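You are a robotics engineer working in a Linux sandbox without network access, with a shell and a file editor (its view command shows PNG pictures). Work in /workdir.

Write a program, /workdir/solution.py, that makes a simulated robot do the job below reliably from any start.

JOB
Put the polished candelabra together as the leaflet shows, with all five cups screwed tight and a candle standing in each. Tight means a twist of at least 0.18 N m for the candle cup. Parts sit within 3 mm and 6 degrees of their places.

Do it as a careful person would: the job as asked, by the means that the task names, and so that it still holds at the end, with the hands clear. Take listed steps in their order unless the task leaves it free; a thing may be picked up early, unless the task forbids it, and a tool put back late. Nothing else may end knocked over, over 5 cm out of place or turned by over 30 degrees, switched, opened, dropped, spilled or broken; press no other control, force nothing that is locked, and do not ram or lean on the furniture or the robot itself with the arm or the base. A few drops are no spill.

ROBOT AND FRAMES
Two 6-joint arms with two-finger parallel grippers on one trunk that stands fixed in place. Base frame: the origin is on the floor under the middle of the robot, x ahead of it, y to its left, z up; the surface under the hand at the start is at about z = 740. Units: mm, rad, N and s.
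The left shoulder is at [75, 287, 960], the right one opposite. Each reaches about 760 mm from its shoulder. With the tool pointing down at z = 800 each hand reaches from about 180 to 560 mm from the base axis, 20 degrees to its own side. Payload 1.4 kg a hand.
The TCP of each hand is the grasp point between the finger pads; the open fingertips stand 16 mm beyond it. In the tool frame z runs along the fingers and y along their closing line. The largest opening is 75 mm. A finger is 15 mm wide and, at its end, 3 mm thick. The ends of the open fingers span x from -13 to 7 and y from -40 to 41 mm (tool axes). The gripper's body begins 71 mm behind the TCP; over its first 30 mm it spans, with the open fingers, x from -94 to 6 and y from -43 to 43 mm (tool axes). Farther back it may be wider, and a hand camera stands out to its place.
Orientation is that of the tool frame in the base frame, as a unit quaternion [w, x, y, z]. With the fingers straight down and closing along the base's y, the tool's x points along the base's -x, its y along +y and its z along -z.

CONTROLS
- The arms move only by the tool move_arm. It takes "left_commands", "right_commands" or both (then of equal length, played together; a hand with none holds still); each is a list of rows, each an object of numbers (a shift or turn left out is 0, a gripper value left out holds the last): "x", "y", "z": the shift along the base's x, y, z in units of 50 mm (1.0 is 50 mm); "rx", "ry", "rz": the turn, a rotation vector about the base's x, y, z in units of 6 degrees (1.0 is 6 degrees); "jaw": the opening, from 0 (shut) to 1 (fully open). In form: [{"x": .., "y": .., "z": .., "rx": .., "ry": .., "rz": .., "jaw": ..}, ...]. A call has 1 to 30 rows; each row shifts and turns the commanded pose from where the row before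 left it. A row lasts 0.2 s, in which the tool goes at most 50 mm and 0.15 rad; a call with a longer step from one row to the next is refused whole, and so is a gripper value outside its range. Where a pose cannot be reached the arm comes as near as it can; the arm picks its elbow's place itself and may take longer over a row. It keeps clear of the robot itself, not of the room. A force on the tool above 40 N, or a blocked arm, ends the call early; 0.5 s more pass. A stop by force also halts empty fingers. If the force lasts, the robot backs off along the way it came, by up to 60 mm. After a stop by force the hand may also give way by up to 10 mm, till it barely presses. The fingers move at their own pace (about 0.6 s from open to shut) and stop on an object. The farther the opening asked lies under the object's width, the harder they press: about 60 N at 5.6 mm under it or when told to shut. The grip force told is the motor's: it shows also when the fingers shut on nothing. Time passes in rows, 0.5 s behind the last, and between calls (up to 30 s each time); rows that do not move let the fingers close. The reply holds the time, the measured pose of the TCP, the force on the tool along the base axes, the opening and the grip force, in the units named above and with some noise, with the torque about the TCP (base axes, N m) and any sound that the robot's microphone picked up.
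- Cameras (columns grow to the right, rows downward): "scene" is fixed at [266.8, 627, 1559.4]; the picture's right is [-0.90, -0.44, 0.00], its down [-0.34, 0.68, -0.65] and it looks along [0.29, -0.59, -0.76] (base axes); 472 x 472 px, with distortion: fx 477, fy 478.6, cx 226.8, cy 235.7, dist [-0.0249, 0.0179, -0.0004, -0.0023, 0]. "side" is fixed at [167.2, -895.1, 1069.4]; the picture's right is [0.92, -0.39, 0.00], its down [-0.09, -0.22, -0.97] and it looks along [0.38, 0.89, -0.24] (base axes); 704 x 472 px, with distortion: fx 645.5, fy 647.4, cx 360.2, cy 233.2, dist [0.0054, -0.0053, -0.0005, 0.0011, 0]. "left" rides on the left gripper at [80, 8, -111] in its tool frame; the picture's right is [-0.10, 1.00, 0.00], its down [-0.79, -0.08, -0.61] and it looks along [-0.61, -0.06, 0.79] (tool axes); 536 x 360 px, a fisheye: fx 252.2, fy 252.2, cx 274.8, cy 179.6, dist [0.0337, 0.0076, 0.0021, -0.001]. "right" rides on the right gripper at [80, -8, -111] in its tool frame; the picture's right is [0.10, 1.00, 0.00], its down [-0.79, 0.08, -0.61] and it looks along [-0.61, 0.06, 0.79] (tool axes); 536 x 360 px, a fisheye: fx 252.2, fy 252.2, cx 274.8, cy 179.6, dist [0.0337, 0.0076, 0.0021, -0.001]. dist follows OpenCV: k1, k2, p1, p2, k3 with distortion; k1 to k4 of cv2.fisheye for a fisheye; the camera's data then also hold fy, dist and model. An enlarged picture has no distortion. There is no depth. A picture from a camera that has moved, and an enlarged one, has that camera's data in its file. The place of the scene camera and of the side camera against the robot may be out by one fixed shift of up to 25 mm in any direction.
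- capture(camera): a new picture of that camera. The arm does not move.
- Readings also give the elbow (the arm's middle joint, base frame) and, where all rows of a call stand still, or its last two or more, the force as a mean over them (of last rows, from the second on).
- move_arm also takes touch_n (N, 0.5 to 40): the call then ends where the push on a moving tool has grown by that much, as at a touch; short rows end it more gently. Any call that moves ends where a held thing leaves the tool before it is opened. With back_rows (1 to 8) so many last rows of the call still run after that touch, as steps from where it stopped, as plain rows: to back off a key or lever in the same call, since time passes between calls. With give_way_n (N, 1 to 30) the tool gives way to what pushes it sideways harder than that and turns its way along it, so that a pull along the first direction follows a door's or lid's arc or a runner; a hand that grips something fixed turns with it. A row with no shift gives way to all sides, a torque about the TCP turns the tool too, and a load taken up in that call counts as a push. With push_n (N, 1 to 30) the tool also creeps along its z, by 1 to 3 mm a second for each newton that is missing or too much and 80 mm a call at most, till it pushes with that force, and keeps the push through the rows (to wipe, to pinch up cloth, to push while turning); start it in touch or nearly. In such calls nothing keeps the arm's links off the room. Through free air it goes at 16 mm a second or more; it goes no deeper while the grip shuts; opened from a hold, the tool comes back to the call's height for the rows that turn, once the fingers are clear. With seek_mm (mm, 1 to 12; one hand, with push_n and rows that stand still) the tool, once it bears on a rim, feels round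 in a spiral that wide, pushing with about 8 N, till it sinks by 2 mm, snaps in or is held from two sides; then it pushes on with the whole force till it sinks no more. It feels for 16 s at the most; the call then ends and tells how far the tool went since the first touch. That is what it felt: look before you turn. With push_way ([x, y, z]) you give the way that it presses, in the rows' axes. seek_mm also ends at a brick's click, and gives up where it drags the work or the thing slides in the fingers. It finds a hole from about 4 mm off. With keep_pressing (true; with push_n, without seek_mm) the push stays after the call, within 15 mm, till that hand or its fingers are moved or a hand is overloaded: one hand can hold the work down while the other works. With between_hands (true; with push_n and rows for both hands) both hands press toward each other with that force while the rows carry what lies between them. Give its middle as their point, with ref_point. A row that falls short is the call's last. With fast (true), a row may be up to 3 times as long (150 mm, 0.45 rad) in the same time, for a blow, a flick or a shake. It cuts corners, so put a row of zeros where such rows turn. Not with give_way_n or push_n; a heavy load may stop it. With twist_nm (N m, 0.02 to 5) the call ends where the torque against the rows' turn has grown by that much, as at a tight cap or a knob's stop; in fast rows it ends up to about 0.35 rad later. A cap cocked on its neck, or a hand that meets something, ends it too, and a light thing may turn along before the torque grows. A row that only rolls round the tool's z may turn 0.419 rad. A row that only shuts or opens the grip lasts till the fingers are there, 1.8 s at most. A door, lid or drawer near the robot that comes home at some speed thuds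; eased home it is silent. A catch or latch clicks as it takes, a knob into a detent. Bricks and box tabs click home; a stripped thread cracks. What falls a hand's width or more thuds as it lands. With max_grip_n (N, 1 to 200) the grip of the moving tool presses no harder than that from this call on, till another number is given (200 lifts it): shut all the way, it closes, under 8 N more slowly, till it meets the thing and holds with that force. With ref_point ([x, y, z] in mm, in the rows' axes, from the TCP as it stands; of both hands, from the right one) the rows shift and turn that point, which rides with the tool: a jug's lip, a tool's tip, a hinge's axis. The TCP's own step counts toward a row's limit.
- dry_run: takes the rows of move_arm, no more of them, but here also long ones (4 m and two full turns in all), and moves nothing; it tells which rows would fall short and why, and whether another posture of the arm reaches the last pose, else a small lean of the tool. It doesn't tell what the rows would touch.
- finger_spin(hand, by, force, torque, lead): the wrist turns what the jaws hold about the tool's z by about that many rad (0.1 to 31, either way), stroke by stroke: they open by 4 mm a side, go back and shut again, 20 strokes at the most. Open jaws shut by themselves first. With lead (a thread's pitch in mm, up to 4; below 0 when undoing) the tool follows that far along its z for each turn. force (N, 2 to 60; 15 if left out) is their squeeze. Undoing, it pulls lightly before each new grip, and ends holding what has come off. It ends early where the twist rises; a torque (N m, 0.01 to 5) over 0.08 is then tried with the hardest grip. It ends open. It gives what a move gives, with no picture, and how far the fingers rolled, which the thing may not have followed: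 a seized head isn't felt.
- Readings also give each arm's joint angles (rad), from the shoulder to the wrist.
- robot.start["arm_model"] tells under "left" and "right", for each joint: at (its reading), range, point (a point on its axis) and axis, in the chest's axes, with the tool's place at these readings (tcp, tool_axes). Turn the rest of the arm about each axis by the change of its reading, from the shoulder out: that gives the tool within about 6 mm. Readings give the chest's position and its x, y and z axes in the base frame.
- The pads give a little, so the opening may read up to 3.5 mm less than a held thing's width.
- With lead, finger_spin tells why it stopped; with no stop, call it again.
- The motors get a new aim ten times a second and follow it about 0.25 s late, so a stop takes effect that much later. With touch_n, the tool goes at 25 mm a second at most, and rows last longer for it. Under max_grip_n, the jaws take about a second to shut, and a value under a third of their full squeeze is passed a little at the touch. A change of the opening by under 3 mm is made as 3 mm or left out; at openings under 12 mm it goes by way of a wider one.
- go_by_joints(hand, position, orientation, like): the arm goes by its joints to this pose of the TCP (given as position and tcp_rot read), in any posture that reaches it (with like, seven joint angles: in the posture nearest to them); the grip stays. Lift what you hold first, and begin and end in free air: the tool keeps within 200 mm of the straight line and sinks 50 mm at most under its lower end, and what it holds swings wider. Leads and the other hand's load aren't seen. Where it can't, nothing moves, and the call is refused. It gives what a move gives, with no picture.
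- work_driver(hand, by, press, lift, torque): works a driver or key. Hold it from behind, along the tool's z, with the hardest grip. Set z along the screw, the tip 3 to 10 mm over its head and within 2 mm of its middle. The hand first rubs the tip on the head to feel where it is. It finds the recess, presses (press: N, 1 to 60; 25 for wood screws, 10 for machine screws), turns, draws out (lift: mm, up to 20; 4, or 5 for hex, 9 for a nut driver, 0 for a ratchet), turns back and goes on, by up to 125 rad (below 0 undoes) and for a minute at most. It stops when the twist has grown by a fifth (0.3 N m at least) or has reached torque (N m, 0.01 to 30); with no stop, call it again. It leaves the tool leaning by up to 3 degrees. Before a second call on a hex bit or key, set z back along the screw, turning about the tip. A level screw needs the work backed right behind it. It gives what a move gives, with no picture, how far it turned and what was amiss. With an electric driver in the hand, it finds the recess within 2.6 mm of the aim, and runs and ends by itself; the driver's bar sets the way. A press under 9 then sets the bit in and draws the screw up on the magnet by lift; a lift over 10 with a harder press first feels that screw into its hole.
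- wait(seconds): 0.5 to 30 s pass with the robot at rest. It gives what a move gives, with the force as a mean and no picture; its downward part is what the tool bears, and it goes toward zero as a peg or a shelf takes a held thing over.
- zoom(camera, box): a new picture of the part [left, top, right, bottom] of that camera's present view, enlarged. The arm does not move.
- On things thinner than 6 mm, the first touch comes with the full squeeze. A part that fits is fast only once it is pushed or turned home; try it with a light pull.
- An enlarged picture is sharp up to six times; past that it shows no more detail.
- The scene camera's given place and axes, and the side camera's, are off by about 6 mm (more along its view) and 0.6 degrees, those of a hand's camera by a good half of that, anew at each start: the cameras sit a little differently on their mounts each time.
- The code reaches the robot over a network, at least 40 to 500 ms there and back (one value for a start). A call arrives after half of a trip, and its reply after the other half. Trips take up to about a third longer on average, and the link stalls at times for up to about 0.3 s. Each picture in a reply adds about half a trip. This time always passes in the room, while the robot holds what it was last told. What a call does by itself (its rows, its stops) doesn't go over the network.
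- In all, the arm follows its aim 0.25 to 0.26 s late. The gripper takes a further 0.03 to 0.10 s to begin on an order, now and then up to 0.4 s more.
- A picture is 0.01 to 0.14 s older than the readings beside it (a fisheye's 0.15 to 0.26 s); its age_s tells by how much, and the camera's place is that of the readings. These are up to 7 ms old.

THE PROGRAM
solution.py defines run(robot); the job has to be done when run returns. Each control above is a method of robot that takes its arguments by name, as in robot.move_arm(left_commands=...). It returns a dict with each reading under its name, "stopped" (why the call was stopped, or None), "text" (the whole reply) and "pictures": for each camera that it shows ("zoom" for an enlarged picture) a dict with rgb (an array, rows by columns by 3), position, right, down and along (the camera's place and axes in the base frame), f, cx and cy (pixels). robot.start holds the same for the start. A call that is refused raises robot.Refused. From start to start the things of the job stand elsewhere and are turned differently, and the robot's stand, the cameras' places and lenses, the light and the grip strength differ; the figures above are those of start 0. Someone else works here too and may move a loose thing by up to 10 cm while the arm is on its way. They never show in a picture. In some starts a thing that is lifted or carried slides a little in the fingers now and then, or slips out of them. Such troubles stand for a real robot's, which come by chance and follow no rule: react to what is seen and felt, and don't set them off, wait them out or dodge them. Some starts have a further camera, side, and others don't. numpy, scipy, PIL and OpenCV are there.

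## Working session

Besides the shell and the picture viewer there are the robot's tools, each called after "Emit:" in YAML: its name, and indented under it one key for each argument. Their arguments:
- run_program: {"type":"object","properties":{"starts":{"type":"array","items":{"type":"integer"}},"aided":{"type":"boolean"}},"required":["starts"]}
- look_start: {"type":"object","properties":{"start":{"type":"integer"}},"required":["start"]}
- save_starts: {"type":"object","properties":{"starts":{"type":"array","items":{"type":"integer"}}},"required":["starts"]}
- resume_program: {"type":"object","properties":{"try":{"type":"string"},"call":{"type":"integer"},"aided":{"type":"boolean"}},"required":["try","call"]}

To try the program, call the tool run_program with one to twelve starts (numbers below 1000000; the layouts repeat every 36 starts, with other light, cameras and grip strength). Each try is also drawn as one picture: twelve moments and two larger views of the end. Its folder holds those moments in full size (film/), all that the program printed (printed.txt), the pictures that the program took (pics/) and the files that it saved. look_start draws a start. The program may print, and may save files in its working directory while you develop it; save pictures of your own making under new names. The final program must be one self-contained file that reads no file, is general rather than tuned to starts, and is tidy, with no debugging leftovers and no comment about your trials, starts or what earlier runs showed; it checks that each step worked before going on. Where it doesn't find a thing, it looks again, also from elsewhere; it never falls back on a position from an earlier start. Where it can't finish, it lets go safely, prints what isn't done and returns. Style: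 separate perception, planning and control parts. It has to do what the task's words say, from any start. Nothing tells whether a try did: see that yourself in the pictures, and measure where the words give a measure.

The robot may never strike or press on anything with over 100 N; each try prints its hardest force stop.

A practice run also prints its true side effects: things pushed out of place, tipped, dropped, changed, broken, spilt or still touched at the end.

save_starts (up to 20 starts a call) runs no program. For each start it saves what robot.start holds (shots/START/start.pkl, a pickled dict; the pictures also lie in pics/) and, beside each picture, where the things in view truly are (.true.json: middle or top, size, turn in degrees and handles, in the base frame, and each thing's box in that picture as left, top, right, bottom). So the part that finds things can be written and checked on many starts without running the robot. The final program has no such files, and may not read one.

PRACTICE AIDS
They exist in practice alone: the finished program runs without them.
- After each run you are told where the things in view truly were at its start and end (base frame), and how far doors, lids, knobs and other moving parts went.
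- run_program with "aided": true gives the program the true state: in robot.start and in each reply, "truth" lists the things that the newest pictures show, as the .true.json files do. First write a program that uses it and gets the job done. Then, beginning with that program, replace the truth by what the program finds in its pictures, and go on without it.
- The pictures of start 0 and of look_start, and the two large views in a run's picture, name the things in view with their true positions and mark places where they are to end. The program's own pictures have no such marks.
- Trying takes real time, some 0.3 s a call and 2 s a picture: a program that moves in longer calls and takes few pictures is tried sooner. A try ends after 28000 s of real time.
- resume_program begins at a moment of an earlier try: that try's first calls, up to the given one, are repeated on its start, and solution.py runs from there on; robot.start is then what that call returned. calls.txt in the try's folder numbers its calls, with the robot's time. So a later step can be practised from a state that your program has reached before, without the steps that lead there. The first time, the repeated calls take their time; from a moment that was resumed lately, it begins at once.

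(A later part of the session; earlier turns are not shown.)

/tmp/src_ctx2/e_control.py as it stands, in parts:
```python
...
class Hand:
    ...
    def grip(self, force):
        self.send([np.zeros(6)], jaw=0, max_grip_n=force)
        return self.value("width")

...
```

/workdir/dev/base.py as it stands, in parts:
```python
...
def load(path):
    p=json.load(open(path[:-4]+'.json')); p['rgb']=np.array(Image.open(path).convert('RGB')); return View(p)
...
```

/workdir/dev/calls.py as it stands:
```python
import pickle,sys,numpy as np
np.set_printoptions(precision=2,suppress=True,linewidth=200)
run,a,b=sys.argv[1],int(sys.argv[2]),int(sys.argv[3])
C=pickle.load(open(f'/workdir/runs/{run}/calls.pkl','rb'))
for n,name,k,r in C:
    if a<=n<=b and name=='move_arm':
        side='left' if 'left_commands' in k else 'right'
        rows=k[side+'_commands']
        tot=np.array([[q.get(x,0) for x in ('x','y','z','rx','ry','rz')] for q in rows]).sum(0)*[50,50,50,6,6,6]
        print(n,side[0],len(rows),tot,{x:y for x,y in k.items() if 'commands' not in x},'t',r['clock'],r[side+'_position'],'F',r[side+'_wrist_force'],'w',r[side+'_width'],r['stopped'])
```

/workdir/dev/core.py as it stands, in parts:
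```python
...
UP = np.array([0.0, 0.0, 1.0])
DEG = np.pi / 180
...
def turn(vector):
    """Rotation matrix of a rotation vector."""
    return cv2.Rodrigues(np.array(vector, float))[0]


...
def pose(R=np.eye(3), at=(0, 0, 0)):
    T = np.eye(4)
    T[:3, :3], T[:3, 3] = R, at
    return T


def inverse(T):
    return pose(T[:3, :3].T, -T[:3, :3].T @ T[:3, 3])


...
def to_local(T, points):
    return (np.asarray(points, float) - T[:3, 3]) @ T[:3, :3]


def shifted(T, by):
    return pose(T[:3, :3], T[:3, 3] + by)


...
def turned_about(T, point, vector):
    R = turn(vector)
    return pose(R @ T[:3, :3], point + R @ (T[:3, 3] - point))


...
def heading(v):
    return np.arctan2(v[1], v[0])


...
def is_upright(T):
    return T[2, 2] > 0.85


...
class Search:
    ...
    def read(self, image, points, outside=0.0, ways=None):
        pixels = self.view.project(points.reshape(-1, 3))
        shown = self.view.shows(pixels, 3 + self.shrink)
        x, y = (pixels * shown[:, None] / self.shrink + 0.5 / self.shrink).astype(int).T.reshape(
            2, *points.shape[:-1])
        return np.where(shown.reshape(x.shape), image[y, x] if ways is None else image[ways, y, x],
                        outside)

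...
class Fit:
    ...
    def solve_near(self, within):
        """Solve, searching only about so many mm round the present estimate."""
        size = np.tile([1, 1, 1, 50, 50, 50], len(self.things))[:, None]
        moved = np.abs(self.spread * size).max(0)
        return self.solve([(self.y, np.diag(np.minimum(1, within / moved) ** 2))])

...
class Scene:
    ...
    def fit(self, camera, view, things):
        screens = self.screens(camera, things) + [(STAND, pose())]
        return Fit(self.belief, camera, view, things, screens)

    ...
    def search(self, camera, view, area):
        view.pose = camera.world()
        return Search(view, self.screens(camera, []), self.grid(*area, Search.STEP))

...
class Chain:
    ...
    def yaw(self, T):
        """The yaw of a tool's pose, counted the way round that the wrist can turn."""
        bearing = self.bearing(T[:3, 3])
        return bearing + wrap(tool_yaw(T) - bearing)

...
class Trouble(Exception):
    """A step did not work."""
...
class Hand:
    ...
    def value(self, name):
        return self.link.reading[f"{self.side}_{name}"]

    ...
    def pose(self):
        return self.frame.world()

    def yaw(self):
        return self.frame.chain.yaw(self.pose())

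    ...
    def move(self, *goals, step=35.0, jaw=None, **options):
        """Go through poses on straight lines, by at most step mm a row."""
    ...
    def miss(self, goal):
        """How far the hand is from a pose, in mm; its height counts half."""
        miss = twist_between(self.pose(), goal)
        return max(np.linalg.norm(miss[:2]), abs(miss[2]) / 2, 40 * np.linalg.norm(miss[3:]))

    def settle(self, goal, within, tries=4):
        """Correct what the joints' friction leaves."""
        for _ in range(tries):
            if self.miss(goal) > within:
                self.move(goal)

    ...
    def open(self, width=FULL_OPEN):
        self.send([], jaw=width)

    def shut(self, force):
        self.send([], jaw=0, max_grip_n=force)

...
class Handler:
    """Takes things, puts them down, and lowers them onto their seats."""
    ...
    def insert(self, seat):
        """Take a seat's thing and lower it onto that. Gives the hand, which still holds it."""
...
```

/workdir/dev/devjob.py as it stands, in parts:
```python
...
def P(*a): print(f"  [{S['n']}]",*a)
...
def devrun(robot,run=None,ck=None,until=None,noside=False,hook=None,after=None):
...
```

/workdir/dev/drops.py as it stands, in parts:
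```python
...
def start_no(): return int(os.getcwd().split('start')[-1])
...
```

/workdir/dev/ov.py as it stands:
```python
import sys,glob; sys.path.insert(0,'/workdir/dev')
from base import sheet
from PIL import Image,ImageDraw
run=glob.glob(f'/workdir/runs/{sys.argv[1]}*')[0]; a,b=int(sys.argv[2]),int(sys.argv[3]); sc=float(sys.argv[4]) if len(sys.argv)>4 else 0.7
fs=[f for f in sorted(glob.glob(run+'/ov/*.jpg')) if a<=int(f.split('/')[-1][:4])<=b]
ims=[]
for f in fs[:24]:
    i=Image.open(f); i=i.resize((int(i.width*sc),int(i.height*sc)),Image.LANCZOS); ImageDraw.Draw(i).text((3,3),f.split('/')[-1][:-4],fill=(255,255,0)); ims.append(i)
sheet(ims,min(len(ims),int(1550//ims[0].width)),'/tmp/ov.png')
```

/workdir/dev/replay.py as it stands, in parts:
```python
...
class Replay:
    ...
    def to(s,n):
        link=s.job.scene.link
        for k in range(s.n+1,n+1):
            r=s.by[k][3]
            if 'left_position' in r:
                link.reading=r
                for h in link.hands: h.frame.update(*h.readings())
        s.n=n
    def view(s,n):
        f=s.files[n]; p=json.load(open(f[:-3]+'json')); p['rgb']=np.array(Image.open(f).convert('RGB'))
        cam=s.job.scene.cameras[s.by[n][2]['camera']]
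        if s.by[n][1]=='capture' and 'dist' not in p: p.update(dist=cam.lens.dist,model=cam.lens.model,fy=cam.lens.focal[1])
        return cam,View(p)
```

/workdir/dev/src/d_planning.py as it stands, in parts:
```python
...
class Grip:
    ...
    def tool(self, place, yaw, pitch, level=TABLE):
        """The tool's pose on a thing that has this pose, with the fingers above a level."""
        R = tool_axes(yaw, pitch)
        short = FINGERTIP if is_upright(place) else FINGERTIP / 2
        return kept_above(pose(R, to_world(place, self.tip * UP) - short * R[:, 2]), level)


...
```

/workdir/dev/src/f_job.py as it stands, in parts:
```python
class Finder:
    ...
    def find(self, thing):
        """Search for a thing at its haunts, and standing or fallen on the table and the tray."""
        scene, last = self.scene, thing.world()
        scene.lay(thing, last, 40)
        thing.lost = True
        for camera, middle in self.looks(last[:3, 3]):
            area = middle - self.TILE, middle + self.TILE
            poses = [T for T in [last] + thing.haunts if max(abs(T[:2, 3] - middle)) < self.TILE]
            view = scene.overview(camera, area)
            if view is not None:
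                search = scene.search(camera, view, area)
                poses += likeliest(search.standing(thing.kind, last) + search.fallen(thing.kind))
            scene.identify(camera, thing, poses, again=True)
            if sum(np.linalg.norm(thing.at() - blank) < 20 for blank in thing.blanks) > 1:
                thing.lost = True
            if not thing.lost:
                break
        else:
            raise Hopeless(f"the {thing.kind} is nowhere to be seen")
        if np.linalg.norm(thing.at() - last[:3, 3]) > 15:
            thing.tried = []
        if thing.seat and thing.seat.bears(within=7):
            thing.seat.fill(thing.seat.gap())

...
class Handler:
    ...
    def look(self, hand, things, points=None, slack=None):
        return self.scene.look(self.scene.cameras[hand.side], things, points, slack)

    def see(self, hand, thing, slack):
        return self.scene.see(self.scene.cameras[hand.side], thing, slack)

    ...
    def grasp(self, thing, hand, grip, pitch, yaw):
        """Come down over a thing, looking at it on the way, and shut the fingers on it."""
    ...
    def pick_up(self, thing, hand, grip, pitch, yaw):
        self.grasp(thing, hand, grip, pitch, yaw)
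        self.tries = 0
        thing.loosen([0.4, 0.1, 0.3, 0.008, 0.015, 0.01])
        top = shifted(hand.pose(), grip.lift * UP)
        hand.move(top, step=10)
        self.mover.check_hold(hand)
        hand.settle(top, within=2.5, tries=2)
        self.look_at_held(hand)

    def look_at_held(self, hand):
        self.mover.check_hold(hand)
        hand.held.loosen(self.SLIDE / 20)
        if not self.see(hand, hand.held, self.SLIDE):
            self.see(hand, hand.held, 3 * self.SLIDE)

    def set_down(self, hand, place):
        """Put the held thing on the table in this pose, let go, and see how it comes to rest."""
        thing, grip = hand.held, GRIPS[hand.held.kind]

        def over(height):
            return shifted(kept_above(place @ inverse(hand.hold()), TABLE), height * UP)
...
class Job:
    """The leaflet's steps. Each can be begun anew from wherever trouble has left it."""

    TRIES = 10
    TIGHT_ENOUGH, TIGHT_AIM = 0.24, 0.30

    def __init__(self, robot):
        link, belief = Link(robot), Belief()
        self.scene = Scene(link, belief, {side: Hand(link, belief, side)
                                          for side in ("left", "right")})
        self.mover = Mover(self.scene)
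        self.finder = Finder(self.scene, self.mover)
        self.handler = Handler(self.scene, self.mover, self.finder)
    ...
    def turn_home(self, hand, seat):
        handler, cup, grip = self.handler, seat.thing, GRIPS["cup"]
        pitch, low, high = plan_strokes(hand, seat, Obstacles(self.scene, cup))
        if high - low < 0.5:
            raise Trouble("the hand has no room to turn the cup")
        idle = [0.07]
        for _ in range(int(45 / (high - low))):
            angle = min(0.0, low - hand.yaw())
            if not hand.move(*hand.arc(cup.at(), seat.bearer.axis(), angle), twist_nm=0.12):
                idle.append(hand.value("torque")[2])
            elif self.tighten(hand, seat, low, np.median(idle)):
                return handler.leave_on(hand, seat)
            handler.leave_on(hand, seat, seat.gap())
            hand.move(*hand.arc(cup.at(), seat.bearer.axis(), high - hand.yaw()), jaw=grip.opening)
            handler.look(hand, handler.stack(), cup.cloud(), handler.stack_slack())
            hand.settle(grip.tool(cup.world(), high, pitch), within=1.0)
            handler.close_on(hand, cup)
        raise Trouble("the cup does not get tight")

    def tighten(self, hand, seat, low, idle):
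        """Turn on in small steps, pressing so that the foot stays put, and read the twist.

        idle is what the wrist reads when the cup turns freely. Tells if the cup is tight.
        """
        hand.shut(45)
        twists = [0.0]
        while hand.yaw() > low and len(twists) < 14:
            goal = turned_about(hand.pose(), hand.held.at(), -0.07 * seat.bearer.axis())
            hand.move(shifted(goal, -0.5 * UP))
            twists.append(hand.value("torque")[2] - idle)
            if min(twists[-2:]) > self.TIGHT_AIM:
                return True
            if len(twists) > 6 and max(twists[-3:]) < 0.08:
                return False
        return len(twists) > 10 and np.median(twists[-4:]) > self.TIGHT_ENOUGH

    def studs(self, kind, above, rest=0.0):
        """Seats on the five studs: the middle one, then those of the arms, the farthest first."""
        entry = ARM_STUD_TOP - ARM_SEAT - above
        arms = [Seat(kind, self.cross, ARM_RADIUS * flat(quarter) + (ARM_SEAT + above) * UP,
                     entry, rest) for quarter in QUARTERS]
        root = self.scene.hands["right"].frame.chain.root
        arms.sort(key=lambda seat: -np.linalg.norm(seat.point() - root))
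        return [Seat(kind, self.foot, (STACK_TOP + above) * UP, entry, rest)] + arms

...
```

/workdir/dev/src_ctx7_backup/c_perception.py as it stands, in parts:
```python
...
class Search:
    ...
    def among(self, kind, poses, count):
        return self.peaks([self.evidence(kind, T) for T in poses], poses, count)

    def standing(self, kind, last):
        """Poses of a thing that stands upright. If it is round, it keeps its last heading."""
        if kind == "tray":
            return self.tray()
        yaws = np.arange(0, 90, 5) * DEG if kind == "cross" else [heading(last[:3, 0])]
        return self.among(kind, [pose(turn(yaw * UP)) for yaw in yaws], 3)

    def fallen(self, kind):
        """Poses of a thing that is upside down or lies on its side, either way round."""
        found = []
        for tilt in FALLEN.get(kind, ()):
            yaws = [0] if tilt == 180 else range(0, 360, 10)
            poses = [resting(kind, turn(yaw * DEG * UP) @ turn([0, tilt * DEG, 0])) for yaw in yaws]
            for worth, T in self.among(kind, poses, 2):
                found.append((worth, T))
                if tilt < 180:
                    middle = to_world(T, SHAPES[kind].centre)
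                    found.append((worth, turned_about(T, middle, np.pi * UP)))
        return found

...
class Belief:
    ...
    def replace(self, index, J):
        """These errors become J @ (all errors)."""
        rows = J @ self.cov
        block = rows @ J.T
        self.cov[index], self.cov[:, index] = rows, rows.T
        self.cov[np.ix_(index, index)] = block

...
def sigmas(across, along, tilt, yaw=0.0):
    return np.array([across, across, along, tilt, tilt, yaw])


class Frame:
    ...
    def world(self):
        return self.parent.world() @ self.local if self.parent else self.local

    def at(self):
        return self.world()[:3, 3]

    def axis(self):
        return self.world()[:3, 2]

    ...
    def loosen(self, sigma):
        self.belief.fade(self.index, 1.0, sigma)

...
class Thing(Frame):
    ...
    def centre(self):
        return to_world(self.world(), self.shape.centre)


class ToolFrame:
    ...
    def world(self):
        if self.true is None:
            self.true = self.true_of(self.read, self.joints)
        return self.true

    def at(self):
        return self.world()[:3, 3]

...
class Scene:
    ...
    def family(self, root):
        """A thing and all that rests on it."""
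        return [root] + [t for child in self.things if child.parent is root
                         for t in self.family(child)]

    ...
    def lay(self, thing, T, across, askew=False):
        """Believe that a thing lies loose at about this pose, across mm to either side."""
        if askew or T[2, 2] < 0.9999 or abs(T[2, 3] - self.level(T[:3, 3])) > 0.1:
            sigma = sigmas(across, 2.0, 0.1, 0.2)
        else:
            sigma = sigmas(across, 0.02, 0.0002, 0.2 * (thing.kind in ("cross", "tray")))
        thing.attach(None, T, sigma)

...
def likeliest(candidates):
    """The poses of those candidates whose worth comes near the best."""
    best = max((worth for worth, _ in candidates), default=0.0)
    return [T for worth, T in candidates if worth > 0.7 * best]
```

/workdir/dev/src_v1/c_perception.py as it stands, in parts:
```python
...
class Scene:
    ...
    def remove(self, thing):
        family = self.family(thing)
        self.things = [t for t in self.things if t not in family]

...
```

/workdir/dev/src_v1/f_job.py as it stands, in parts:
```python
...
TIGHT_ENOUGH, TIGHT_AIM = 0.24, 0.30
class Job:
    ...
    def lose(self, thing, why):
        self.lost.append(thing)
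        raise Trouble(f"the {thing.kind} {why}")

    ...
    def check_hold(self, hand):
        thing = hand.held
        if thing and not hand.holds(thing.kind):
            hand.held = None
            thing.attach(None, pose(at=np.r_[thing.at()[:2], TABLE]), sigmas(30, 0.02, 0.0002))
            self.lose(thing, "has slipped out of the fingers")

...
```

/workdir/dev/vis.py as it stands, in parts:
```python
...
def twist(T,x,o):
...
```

```bash
cd /workdir; python3 - <<'EOF'
import pickle,numpy as np
C=pickle.load(open('runs/032_start88/calls.pkl','rb'))
for n,name,k,r in C:
    if 528<=n<=553 and 'truth' in r:
        t={x['name'].split()[-1]:x for x in r['truth']}
        f=lambda kd:(t[kd]['centre'][:2],t[kd]['yaw'],t[kd]['tilt']) if kd in t else None
        print(n,name[:4],'foot',f('foot'),'cross',f('cross'),r.get('right_position'),'F',r.get('right_wrist_force'),'Tz',r.get('right_torque',[0,0,0])[2],'w',r.get('right_width'))
EOF
python3 dev/calls.py 032_start88 543 552 | cut -c1-120; python3 dev/ov.py 032_start60 103 116 0.45
```

```text
528 zoom foot ([281.0, 27.0], -110.0, 0) cross ([281.0, 27.0], -44.0, 0) None F None Tz 0 w None
529 move foot ([281.0, 27.0], -110.0, 0) cross ([281.0, 27.0], -44.0, 0) [344.6, 85.7, 881.4] F [4.4, 4.6, 0.1] Tz 0.01 w 42.4
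530 move foot ([281.0, 27.0], -110.0, 0) cross ([281.0, 27.0], -44.0, 0) [345.1, 85.7, 881.5] F [5.1, 5.3, 0.7] Tz -0.01 w 27.6
531 move foot ([281.0, 27.0], -110.0, 0) cross ([281.0, 27.0], -44.0, 0) [335.5, 88.1, 881.4] F [3.7, 5.3, 1.6] Tz -0.07 w 26.8
532 move foot ([281.0, 27.0], -110.0, 0) cross ([281.0, 27.0], -44.0, 0) [335.5, 88.1, 881.4] F [2.1, 4.9, 1.0] Tz -0.08 w 26.8
533 move foot ([281.0, 27.0], -110.0, 0) cross ([281.0, 27.0], -44.0, 0) [335.5, 88.1, 881.4] F [4.0, 5.0, 1.6] Tz -0.12 w 26.5
534 move foot ([281.0, 27.0], -110.0, 0) cross ([281.0, 27.0], -44.0, 0) [335.8, 88.1, 881.2] F [-3.0, -6.5, -0.3] Tz 0.16 w 26.5
535 move foot ([281.0, 27.0], -110.0, 0) cross ([281.0, 27.0], -44.0, 0) [336.2, 88.6, 880.8] F [-4.7, -8.2, 1.2] Tz 0.29 w 26.8
536 move foot ([281.0, 27.0], -110.0, 0) cross ([281.0, 27.0], -45.0, 0) [336.4, 88.4, 880.9] F [1.5, -0.1, 1.7] Tz 0.35 w 26.5
537 move foot ([279.0, 27.0], -112.0, 0) cross ([280.0, 27.0], -46.0, 0) [336.4, 88.3, 880.7] F [0.4, -1.5, 1.9] Tz 0.28 w 26.8
538 move foot ([276.0, 29.0], -116.0, 0) cross ([277.0, 29.0], -50.0, 0) [336.3, 87.3, 880.5] F [-0.9, -4.8, 3.2] Tz 0.26 w 26.8
539 move foot ([273.0, 30.0], -119.0, 0) cross ([273.0, 30.0], -54.0, 0) [336.6, 85.4, 880.2] F [-4.7, -8.6, 0.2] Tz 0.3 w 26.8
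540 move foot ([270.0, 32.0], -123.0, 0) cross ([270.0, 32.0], -57.0, 0) [336.4, 82.8, 880.1] F [-2.6, -8.4, 1.6] Tz 0.29 w 26.8
541 move foot ([267.0, 34.0], -127.0, 1) cross ([268.0, 34.0], -61.0, 1) [336.9, 80.4, 880.0] F [3.0, 0.5, 5.7] Tz 0.31 w 26.8
542 move foot ([264.0, 36.0], -130.0, 1) cross ([265.0, 36.0], -64.0, 1) [336.4, 79.0, 879.7] F [-2.3, -9.3, 3.0] Tz 0.32 w 26.8
543 move foot ([264.0, 34.0], -130.0, 0) cross ([264.0, 34.0], -64.0, 0) [339.1, 107.9, 878.7] F [3.9, 8.3, 4.9] Tz -0.13 w 42.6
544 move foot ([264.0, 34.0], -130.0, 0) cross ([264.0, 34.0], -64.0, 0) [339.0, 107.8, 878.5] F [1.1, 6.2, 2.7] Tz -0.06 w 42.6
545 zoom foot ([264.0, 34.0], -130.0, 0) cross ([264.0, 34.0], -64.0, 0) None F None Tz 0 w None
546 move foot ([273.0, 29.0], -148.0, 0) cross ([274.0, 29.0], -82.0, 0) [356.8, 78.4, 878.8] F [1.8, 6.5, 0.9] Tz -0.05 w 42.4
547 move foot ([274.0, 28.0], -150.0, 0) cross ([275.0, 28.0], -84.0, 0) [352.3, 67.5, 879.8] F [4.1, 8.1, 0.5] Tz 0.0 w 42.4
548 move foot ([274.0, 28.0], -150.0, 0) cross ([275.0, 28.0], -84.0, 0) [344.7, 53.1, 882.5] F [-4.4, -5.1, -0.7] Tz 0.02 w 42.6
549 move foot ([274.0, 28.0], -150.0, 0) cross ([275.0, 28.0], -84.0, 0) [348.2, 65.8, 879.5] F [-1.6, -2.1, -1.5] Tz 0.0 w 42.6
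550 move foot ([274.0, 28.0], -150.0, 0) cross ([275.0, 28.0], -84.0, 0) [348.3, 66.6, 880.2] F [-1.0, -2.0, -0.5] Tz -0.01 w 0.0
551 move foot ([274.0, 28.0], -150.0, 0) cross ([275.0, 28.0], -84.0, 0) [349.1, 67.3, 881.7] F [0.3, 0.7, 0.7] Tz 0.0 w 40.0
552 move foot ([274.0, 28.0], -150.0, 0) cross ([275.0, 28.0], -84.0, 0) [350.0, 67.2, 900.4] F [-2.2, -3.5, -1.2] Tz -0.01 w 40.0
553 zoom foot ([274.0, 28.0], -150.0, 0) cross ([275.0, 28.0], -84.0, 0) None F None Tz 0 w None
543 r 30 [  7.84  15.63  -0.18   3.08  -0.05 206.4 ] {} t 1064.9 [339.1, 107.9, 878.7] F [3.9, 8.3, 4.9] w 42.6 None
544 r 2 [0. 0. 0. 0. 0. 0.] {} t 1066.1 [339.0, 107.8, 878.5] F [1.1, 6.2, 2.7] w 42.6 None
546 r 6 [ 10.86 -41.24   2.2   -0.95  -0.43   2.92] {} t 1069.5 [356.8, 78.4, 878.8] F [1.8, 6.5, 0.9] w 42.4 None
547 r 3 [ -6.88 -11.78   2.    -2.1    1.8   -0.98] {} t 1070.9 [352.3, 67.5, 879.8] F [4.1, 8.1, 0.5] w 42.4 None
548 r 3 [-3.68  0.18  1.05 -0.73  0.56 -0.06] {} t 1072.3 [344.7, 53.1, 882.5] F [-4.4, -5.1, -0.7] w 42.6 None
549 r 3 [ 3.95 14.61 -1.61  3.26 -1.09  0.52] {} t 1073.8 [348.2, 65.8, 879.5] F [-1.6, -2.1, -1.5] w 42.6 None
550 r 3 [0. 0. 0. 0. 0. 0.] {'max_grip_n': 25} t 1077.0 [348.3, 66.6, 880.2] F [-1.0, -2.0, -0.5] w 0.0 None
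551 r 3 [0. 0. 0. 0. 0. 0.] {} t 1078.8 [349.1, 67.3, 881.7] F [0.3, 0.7, 0.7] w 40.0 None
552 r 7 [ 0.21 -0.28 20.    0.    0.    0.  ] {} t 1081.1 [350.0, 67.2, 900.4] F [-2.2, -3.5, -1.2] w 40.0 None
```

View /tmp/ov.png

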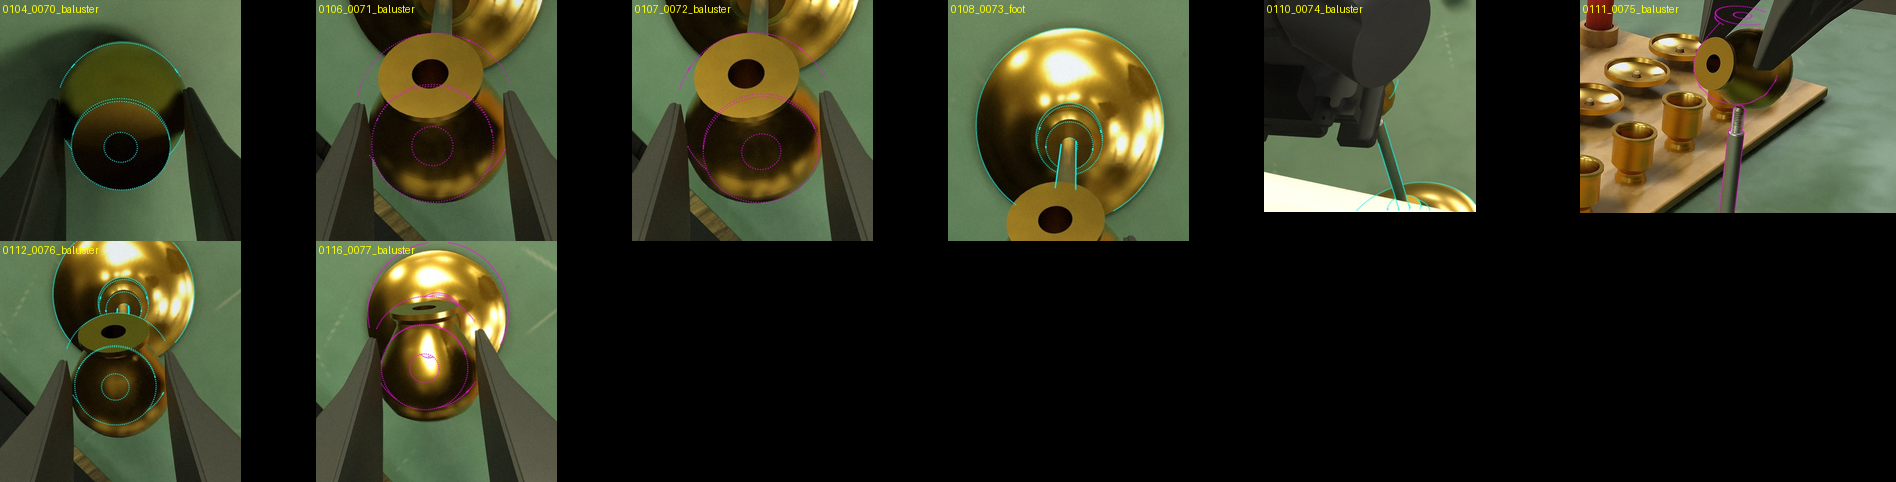

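```bash
cd /workdir; python3 - <<'EOF'
import re,glob,numpy as np,collections
took=collections.defaultdict(list); miss=collections.Counter(); rows=[]
for f in sorted(glob.glob('runs/02[4-9]_start*/log.txt')+glob.glob('runs/032*/log.txt')):
    L=open(f).read().split('\n'); cup=0; prev=None
    for i,l in enumerate(L):
        m=re.search(r'took (\w+) \w+ pitch (-?\d+)/(-?\d+) w ([\d.]+) in hand \[(.*?)\] axis \[(.*?)\]',l)
        if m and float(m[6].split()[2])>0.85: took[m[1]].append((float(m[5].split()[2]),float(m[4]),int(m[3])-int(m[2]),f))
        m=re.search(r'(left|right) MISS (\w+) f',l)
        if m and re.search(r'(left|right) MISS %s f'%m[2],L[i-1]): miss[(m[2],f[5:16])]+=1
        m=re.match(r'STEP cup (\d)',l)
        if m: cup=int(m[1])
        m=re.search(r'TIGHTEN (\w+) idle ([\d.]+) h \S+ turn (-?\d+) \[(.*?)\] side \[(.*?)\]',l)
        if m: rows.append((f[5:16],cup,m[1],float(m[2]),[float(x) for x in m[4].split(',')],np.linalg.norm([float(x) for x in m[5].split()])))
for k,v in took.items():
    z=np.array([x[0] for x in v]); md=np.median(z); print(k,len(v),'median %.1f'%md,'slides',sorted([(round(x[0]-md,1),x[1],x[2]) for x in v if x[0]-md>4.5])[-8:])
print(dict(miss))
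for name,sel in (('centre',lambda r:r[1]==1),('arm',lambda r:r[1]>1)):
    R=[r for r in rows if sel(r) and max(r[4])>0.22]
    print(name,len(R),'side pct',np.percentile([r[5] for r in R],[50,80,90,97,100]).round(1),'steps',np.percentile([len(r[4]) for r in R],[50,80,90,97,100]))
    for r in R:
        if len(r[4])>11 or r[5]>5: print('  ',r[0],r[1],r[2],r[3],r[4][1:],'%.1f'%r[5])
EOF
```

```text
foot 52 median 104.5 slides []
collar 54 median 18.7 slides []
baluster 55 median 21.2 slides [(np.float64(11.8), 37.2, 0)]
cross 51 median 41.6 slides []
sleeve 51 median 23.8 slides []
pan 265 median 15.2 slides [(np.float64(4.7), 46.9, 0), (np.float64(4.7), 48.2, -3), (np.float64(4.9), 46.8, 0), (np.float64(5.3), 46.8, 0), (np.float64(5.5), 46.6, 0), (np.float64(5.8), 46.6, 0), (np.float64(7.5), 46.9, 1), (np.float64(10.0), 48.5, 0)]
cup 226 median 30.6 slides []
candle 181 median 62.1 slides [(np.float64(4.6), 20.6, 4), (np.float64(5.9), 20.5, 1), (np.float64(7.3), 20.6, -2)]
{('baluster', '032_start60'): 1}
centre 41 side pct [0.9 1.5 2.1 3.5 4.8] steps [11. 12. 13. 14. 14.]
   024_start44 1 True 0.07 [0.16, 0.24, 0.19, 0.21, 0.17, 0.07, 0.21, 0.25, 0.28, 0.35, 0.35, 0.37, 0.42] 0.8
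   025_start53 1 True 0.03 [0.22, 0.18, 0.2, 0.24, 0.3, 0.31, 0.24, 0.11, 0.27, 0.32, 0.39, 0.41] 0.7
   025_start73 1 True 0.06 [0.17, 0.19, 0.2, 0.26, 0.25, 0.18, 0.21, 0.27, 0.31, 0.34, 0.39, 0.44] 2.3
   026_start78 1 True 0.06 [0.15, 0.19, 0.19, 0.16, 0.14, 0.19, 0.25, 0.27, 0.3, 0.37, 0.37] 0.9
   027_start74 1 True 0.06 [0.18, 0.19, 0.23, 0.25, 0.28, 0.29, 0.28, 0.25, 0.18, 0.16, 0.33, 0.37, 0.43] 3.7
   028_start18 1 True 0.05 [0.13, 0.12, 0.24, 0.23, 0.3, 0.18, 0.1, 0.25, 0.31, 0.32, 0.4, 0.44] 0.5
   028_start19 1 True 0.06 [0.18, 0.14, 0.23, 0.25, 0.31, 0.33, 0.37, 0.26, 0.19, 0.38, 0.4] 1.2
   032_start85 1 True 0.06 [0.15, 0.19, 0.19, 0.21, 0.27, 0.3, 0.34, 0.34, 0.22, 0.11, 0.26, 0.41, 0.46] 1.1
   032_start86 1 True 0.06 [0.14, 0.19, 0.22, 0.25, 0.3, 0.31, 0.29, 0.18, 0.04, 0.28, 0.34, 0.4, 0.45] 4.8
   032_start89 1 True 0.03 [0.13, 0.15, 0.18, 0.18, 0.19, 0.25, 0.25, 0.28, 0.3, 0.38, 0.41] 0.4
arm 148 side pct [ 1.   1.5  1.9  3.6 11.2] steps [ 5.  6.  8.  9. 10.]
   032_start88 2 False 0.07 [0.16, 0.29, 0.35, 0.28, 0.26, 0.3, 0.29, 0.31, 0.32] 11.2
```

```bash
cd /workdir; python3 - <<'EOF'
p='/workdir/dev/src/f_job.py'; s=open(p).read()
def rep(a,b,cnt=1):
    global s
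    assert s.count(a)==cnt,(a,s.count(a)); s=s.replace(a,b)
rep('''        self.grasp(thing, hand, grip, pitch, yaw)
        self.tries = 0
''','''        """Take a thing and lift it free. If it slides far in the fingers, it is put back."""
        self.grasp(thing, hand, grip, pitch, yaw)
        self.tries, depth = 0, to_local(hand.pose(), thing.centre())[2]
''')
rep('''        self.look_at_held(hand)

    def look_at_held(self, hand):
        self.mover.check_hold(hand)
        hand.held.loosen(self.SLIDE / 20)
        if not self.see(hand, hand.held, self.SLIDE):
            self.see(hand, hand.held, 3 * self.SLIDE)
''','''        self.look_at_held(hand)
        if to_local(hand.pose(), thing.centre())[2] > depth + 8:
            hand.move(shifted(hand.pose(), (thing.haunts[0][2, 3] - thing.at()[2]) * UP), step=3)
            hand.held = None
            self.scene.lay(thing, thing.haunts[0], 5)
            lose(thing, "has slid in the fingers")

    def look_at_held(self, hand):
        """See how the held thing lies in the fingers. Tells if it shows there."""
        self.mover.check_hold(hand)
        hand.held.loosen(self.SLIDE / 20)
        return any(self.see(hand, hand.held, slack) for slack in (self.SLIDE, 3 * self.SLIDE))
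''')
rep('''        self.look_at_held(hand)
        if not any(self.scene.look(camera, stack''','''        if not self.look_at_held(hand):
            self.tries = self.TRIES_PER_HOLD
            raise Trouble(f"the {thing.kind} does not lie in the fingers as it did")
        if not any(self.scene.look(camera, stack''')
rep('''                poses += likeliest(search.standing(thing.kind, last) + search.fallen(thing.kind))
''','''                poses += likeliest(search.standing(thing.kind, last) + search.fallen(thing.kind))
                if self.parts["cross"].parent is thing:
                    poses += likeliest(search.under_cross(last, self.parts["cross"].local))
''')
rep('''            hand.settle(grip.tool(cup.world(), high, pitch), within=1.0)
''','''            goal = grip.tool(cup.world(), high, pitch)
            if hand.miss(goal) > 12:
                raise Trouble("the cup has moved from between the fingers")
            hand.settle(goal, within=1.0)
''')
a=s.index("    def tighten(self"); b=s.index("    def studs(self")
s=s[:a]+'''    def tighten(self, hand, seat, low, idle):
        """Turn on in small steps and read the twist. Tells if the cup is tight.

        idle is what the wrist reads when the cup turns freely. Pressing on the middle cup keeps
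        the foot from turning along. On an arm it does not, so the turning ends if the arm swings.
        """
        hand.shut(45)
        on_arm = seat.bearer is self.cross
        twists, start = [0.0], hand.held.at()
        while hand.yaw() > low and len(twists) < 14:
            goal = turned_about(hand.pose(), hand.held.at(), -0.07 * seat.bearer.axis())
            hand.move(shifted(goal, (-0.2 if on_arm else -0.5) * UP))
            twists.append(hand.value("torque")[2] - idle)
            if min(twists[-2:]) > self.TIGHT_AIM:
                return True
            if len(twists) > 6 and max(twists[-3:]) < 0.08:
                return False
            if on_arm and np.linalg.norm((hand.held.at() - start)[:2]) > 4:
                return sorted(twists)[-2] > self.TIGHT_ENOUGH
        return len(twists) > 10 and np.median(twists[-4:]) > self.TIGHT_ENOUGH

'''+s[b:]
rep("TIGHT_ENOUGH, TIGHT_AIM = 0.24, 0.30","TIGHT_ENOUGH, TIGHT_AIM = 0.23, 0.30")
open(p,'w').write(s)

p='/workdir/dev/src/c_perception.py'; s=open(p).read()
rep('''    def fallen(self, kind):''','''    def under_cross(self, last, cross):
        """Poses of the foot, found by the cross that it bears in this pose of its own frame."""
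        yaws = heading(last[:3, 0]) + np.arange(-45, 45, 5) * DEG
        found = self.among("cross", [pose(turn(yaw * UP)) @ cross for yaw in yaws], 3)
        return [(worth, T @ inverse(cross)) for worth, T in found]

    def fallen(self, kind):''')
rep('''            sigma = sigmas(across, 0.02, 0.0002, 0.2 * (thing.kind in ("cross", "tray")))
''','''            cornered = any(part.kind in ("cross", "tray") for part in self.family(thing))
            sigma = sigmas(across, 0.02, 0.0002, 0.2 * cornered)
''')
open(p,'w').write(s)
EOF
python3 dev/build.py; awk 'length>100{print FILENAME": "FNR}' dev/src/*.py; cat dev/replay.py; grep -E "TROUBLE|checkpoint trouble" runs/032_start88/log.txt | tail -4; grep -B3 -A3 "INJECT cup" runs/032_start87/log.txt | cut -c1-150 | head -12; bash dev/lg.sh 032_start88 555 575 200 | head -14
```

```text
"dev: look at a run's stored pictures offline, with the belief of a checkpoint"
import sys,glob,pickle,json,time; sys.path.insert(0,'/workdir/dev')
from core import *
import core
from PIL import Image
np.set_printoptions(precision=2,suppress=True,linewidth=200)
class Replay:
    def __init__(s,run,ck):
        s.dir=f'/workdir/runs/{run}'; s.job,s.n=pickle.load(open(f'{s.dir}/ck_{ck}.pkl','rb')); s.calls=pickle.load(open(f'{s.dir}/calls.pkl','rb'))
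        files=[f for f in sorted(glob.glob(s.dir+'/pics/*.png'),key=lambda f:int(f.split('/')[-1].split('_')[0])) if not f.split('/')[-1].startswith('000_')]
        shots=[c[0] for c in s.calls if c[1] in('zoom','capture')]
        assert len(files)==len(shots),(len(files),len(shots))
        s.files=dict(zip(shots,files)); s.by={c[0]:c for c in s.calls}
    def to(s,n):
        link=s.job.scene.link
        for k in range(s.n+1,n+1):
            r=s.by[k][3]
            if 'left_position' in r:
                link.reading=r
                for h in link.hands: h.frame.update(*h.readings())
        s.n=n
    def view(s,n):
        f=s.files[n]; p=json.load(open(f[:-3]+'json')); p['rgb']=np.array(Image.open(f).convert('RGB'))
        cam=s.job.scene.cameras[s.by[n][2]['camera']]
        if s.by[n][1]=='capture' and 'dist' not in p: p.update(dist=cam.lens.dist,model=cam.lens.model,fy=cam.lens.focal[1])
        return cam,View(p)
  [550] TROUBLE Trouble('the cup is not between the fingers')
== checkpoint trouble7 after call 550 clock 1077.0
  [714] TROUBLE Hopeless('the foot is nowhere to be seen')
== checkpoint trouble8 after call 714 clock 1381.2
   [555] side MISS foot+11 f=1809 score 0.32 n=1105 chi=1.8 d=[ 0.1  6.9 -0. ] [-0.  0.  0.]
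  [555] FIND foot [277.13  22.5  740.  ]
   [558] identify foot by right: False [([277.0, 23.0, 740.0], 1), ([284.0, 29.0, 740.0], 1)] [0.19, 0.2, 0.18, 0.2] -> 
   [561] identify foot by scene: False [([277.0, 23.0, 740.0], 1), ([278.0, 29.0, 740.0], 1)] [0.23, 0.28, 0.24, 0.29] -> 
   [564] identify foot by side: False [([277.0, 23.0, 740.0], 1), ([278.0, 29.0, 740.0], 1)] [0.29, 0.31, 0.29, 0.3] -> 
   [570] identify foot by left: False [([277.0, 23.0, 740.0], 1), ([275.0, 29.0, 740.0], 1), ([296.0, 74.0, 740.0], 1)] [0.34, 0.33, 0.3, 0.3, 0.07, 0.09] -> 
```

```bash
cd /workdir; grep -E "INJECT|TROUBLE|FOUND|STEP cup" runs/032_start87/log.txt | cut -c1-120 | sed -n '1,22p' | tail -12
cat > /tmp/t2.py <<'EOF'
import sys; sys.path.insert(0,'/workdir/dev')
from replay import *
R=Replay('032_start88','trouble7'); job=R.job; sc=job.scene; foot=job.foot; last=foot.world(); sc.lay(foot,last,40); foot.lost=True
for t in sc.things:
    if t.kind=='cup': t.lost=False
print('last yaw of cross',np.degrees(heading(job.cross.world()[:3,0])))
for n,n2 in ((556,558),(559,561),(562,564),(567,569)):
    R.to(n); cam,view=R.view(n); mid=np.clip(last[:2,3],job.finder.AREA[0]+135,job.finder.AREA[1]-135)
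    t0=time.time(); s=sc.search(cam,view,(mid-135,mid+135)); c=s.under_cross(last,job.cross.local)
    print(n,cam.name,R.by[n][1],'%.1fs'%(time.time()-t0),[(round(float(w),2),T[:3,3].round().tolist(),round(np.degrees(heading((T@job.cross.local)[:3,0])))) for w,T in c])
    R.to(n2); cam,view=R.view(n2)
    for T in likeliest(c):
        sc.lay(foot,T,8); f=sc.fit(cam,view,sc.family(foot)).solve_near(2.5); print('    fit %.2f'%f.score,f.counts.sum(),'%.2f'%f.exposed,(f.spread@f.y)[:6])
EOF
timeout 200 python3 /tmp/t2.py
```

```text
  [444] FOUND cup [ 452.16 -153.01  764.15] [-0.98 -0.19  0.11] 
  [446] TROUBLE Trouble('the cup is not where it was')
  [462] FOUND cup [ 452.12 -152.57  764.37] [-0.98 -0.19  0.11] 
  [464] TROUBLE Trouble('the cup is not where it was')
  [566] FOUND cup [431.74  82.02 755.36] [ 0.92  0.36 -0.15] 
  [568] TROUBLE Trouble('the cup is not where it was')
  [604] FOUND cup [444.48  42.51 754.76] [ 0.95  0.3  -0.08] 
  [606] TROUBLE Trouble('the cup is not where it was')
  [678] FOUND cup [432.89  75.98 754.9 ] [ 0.93  0.35 -0.13] 
  [680] TROUBLE Trouble('the cup is not where it was')
  [714] FOUND cup [423.55 106.96 755.07] [ 0.89  0.38 -0.24] 
  [716] TROUBLE Trouble('the cup is not where it was')
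last yaw of cross 34.692306560767115
556 right capture 3.5s [(0.34, [284.0, 23.0, 740.0], 5)]
    fit 0.62 770 0.87 [-6.35  6.25 -0.27  0.    0.    0.02]
559 scene zoom 3.5s []
562 side zoom 2.3s [(0.5, [278.0, 26.0, 740.0], 5), (0.38, [308.0, -10.0, 740.0], 30), (0.37, [275.0, -94.0, 740.0], -10)]
    fit 0.72 1080 1.00 [-0.71  4.07 -0.1  -0.    0.    0.02]
    fit 0.06 840 1.00 [ 1.7   9.88 -0.01 -0.    0.   -0.  ]
    fit 0.08 1061 0.96 [-7.26  0.16 -0.    0.    0.   -0.01]
567 left capture 3.5s [(0.32, [278.0, 23.0, 740.0], -5)]
    fit 0.34 933 1.00 [-0.81  6.49 -0.24  0.   -0.    0.01]
```

```bash
cd /workdir; grep -E "INJECT|TROUBLE|FOUND|STEP cup|TRUTH cup|heard" runs/032_start87/log.txt | cut -c1-130 | head -14; N=$(grep -A30 "STEP cup 1" runs/032_start87/log.txt | grep -m1 TROUBLE | sed 's/.*\[\([0-9]*\)\] TROUBLE.*/\1/'); echo $N; python3 dev/calls.py 032_start87 $((N-6)) $((N+1)) | cut -c1-150
```

```text
   [167] move_arm: heard: thud
  [167] INJECT pan row 8 near [418.39 -74.09 950.61]
  [168] TROUBLE Trouble('the pan has slipped out of the fingers')
  [183] FOUND pan [448.9  -74.74 740.  ] [ 0. -0.  1.] 
  [267] INJECT pan row 3 near [ 535.73 -293.26  872.19]
  [268] TROUBLE Trouble('the pan has slipped out of the fingers')
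  [277] FOUND pan [ 556.97 -315.02  757.99] [ 0. -0.  1.] 
  [287] TROUBLE Trouble('the pan has slipped out of the fingers')
  [297] FOUND pan [ 557.05 -315.08  758.07] [0. 0. 1.] 
STEP cup 1 of 5
  [361] TROUBLE Trouble('the cup has slipped out of the fingers')
   [362] TRUTH cup tilted [61.0, -193.0, 59.0] 90 162.0
   [362] move_arm: heard: thud
  [444] FOUND cup [ 452.16 -153.01  764.15] [-0.98 -0.19  0.11] 
361
356 r 3 [ 1.03  1.11 -2.44  0.2  -0.17  0.23] {} t 719.5 [441.1, -136.8, 784.9] F [-0.5, -0.4, 1.8] w 42.8 None
357 r 3 [0. 0. 0. 0. 0. 0.] {'max_grip_n': 25} t 722.0 [441.2, -136.9, 785.0] F [0.2, 0.8, 1.9] w 26.8 None
358 r 6 [ 0.06 -0.05 14.97  0.    0.    0.  ] {} t 724.1 [439.9, -137.3, 796.3] F [1.3, 1.7, -3.4] w 26.8 None
360 r 17 [-160.62  128.31  152.23    0.74   -0.1    29.4 ] {} t 727.9 [442.3, -137.4, 937.0] F [0.3, 0.5, 0.2] w 0.0 stopped in row 7 (right hand): th
361 r 2 [0. 0. 0. 0. 0. 0.] {} t 729.3 [442.3, -137.5, 936.9] F [0.0, 0.7, 0.0] w 0.0 None
362 r 3 [0. 0. 0. 0. 0. 0.] {} t 731.2 [442.4, -137.6, 936.9] F [0.2, 0.3, -0.6] w 40.0 None
```

```bash
cd /workdir
cat > solution.py <<'EOF'
import sys; sys.path.insert(0,'/workdir/dev')
from drops import *
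def run(robot):
    if start_no()%2==0:
        _g=Handler.grasp; todo={'baluster','sleeve','cup','candle'}
        def grasp(self,thing,hand,grip,*a):
            _g(self,thing,hand,grip,*a)
            if thing.kind in todo and is_upright(thing.world()):
                todo.remove(thing.kind); hand.open(hand.value('width')+10); hand.move(shifted(hand.pose(),13*UP),step=5); hand.shut(grip.force); P('INJECT slide',thing.kind,hand.value('width'))
        Handler.grasp=grasp
    devrun(robot,noside=start_no()%4>1)
EOF
```

```text
(no output)
```

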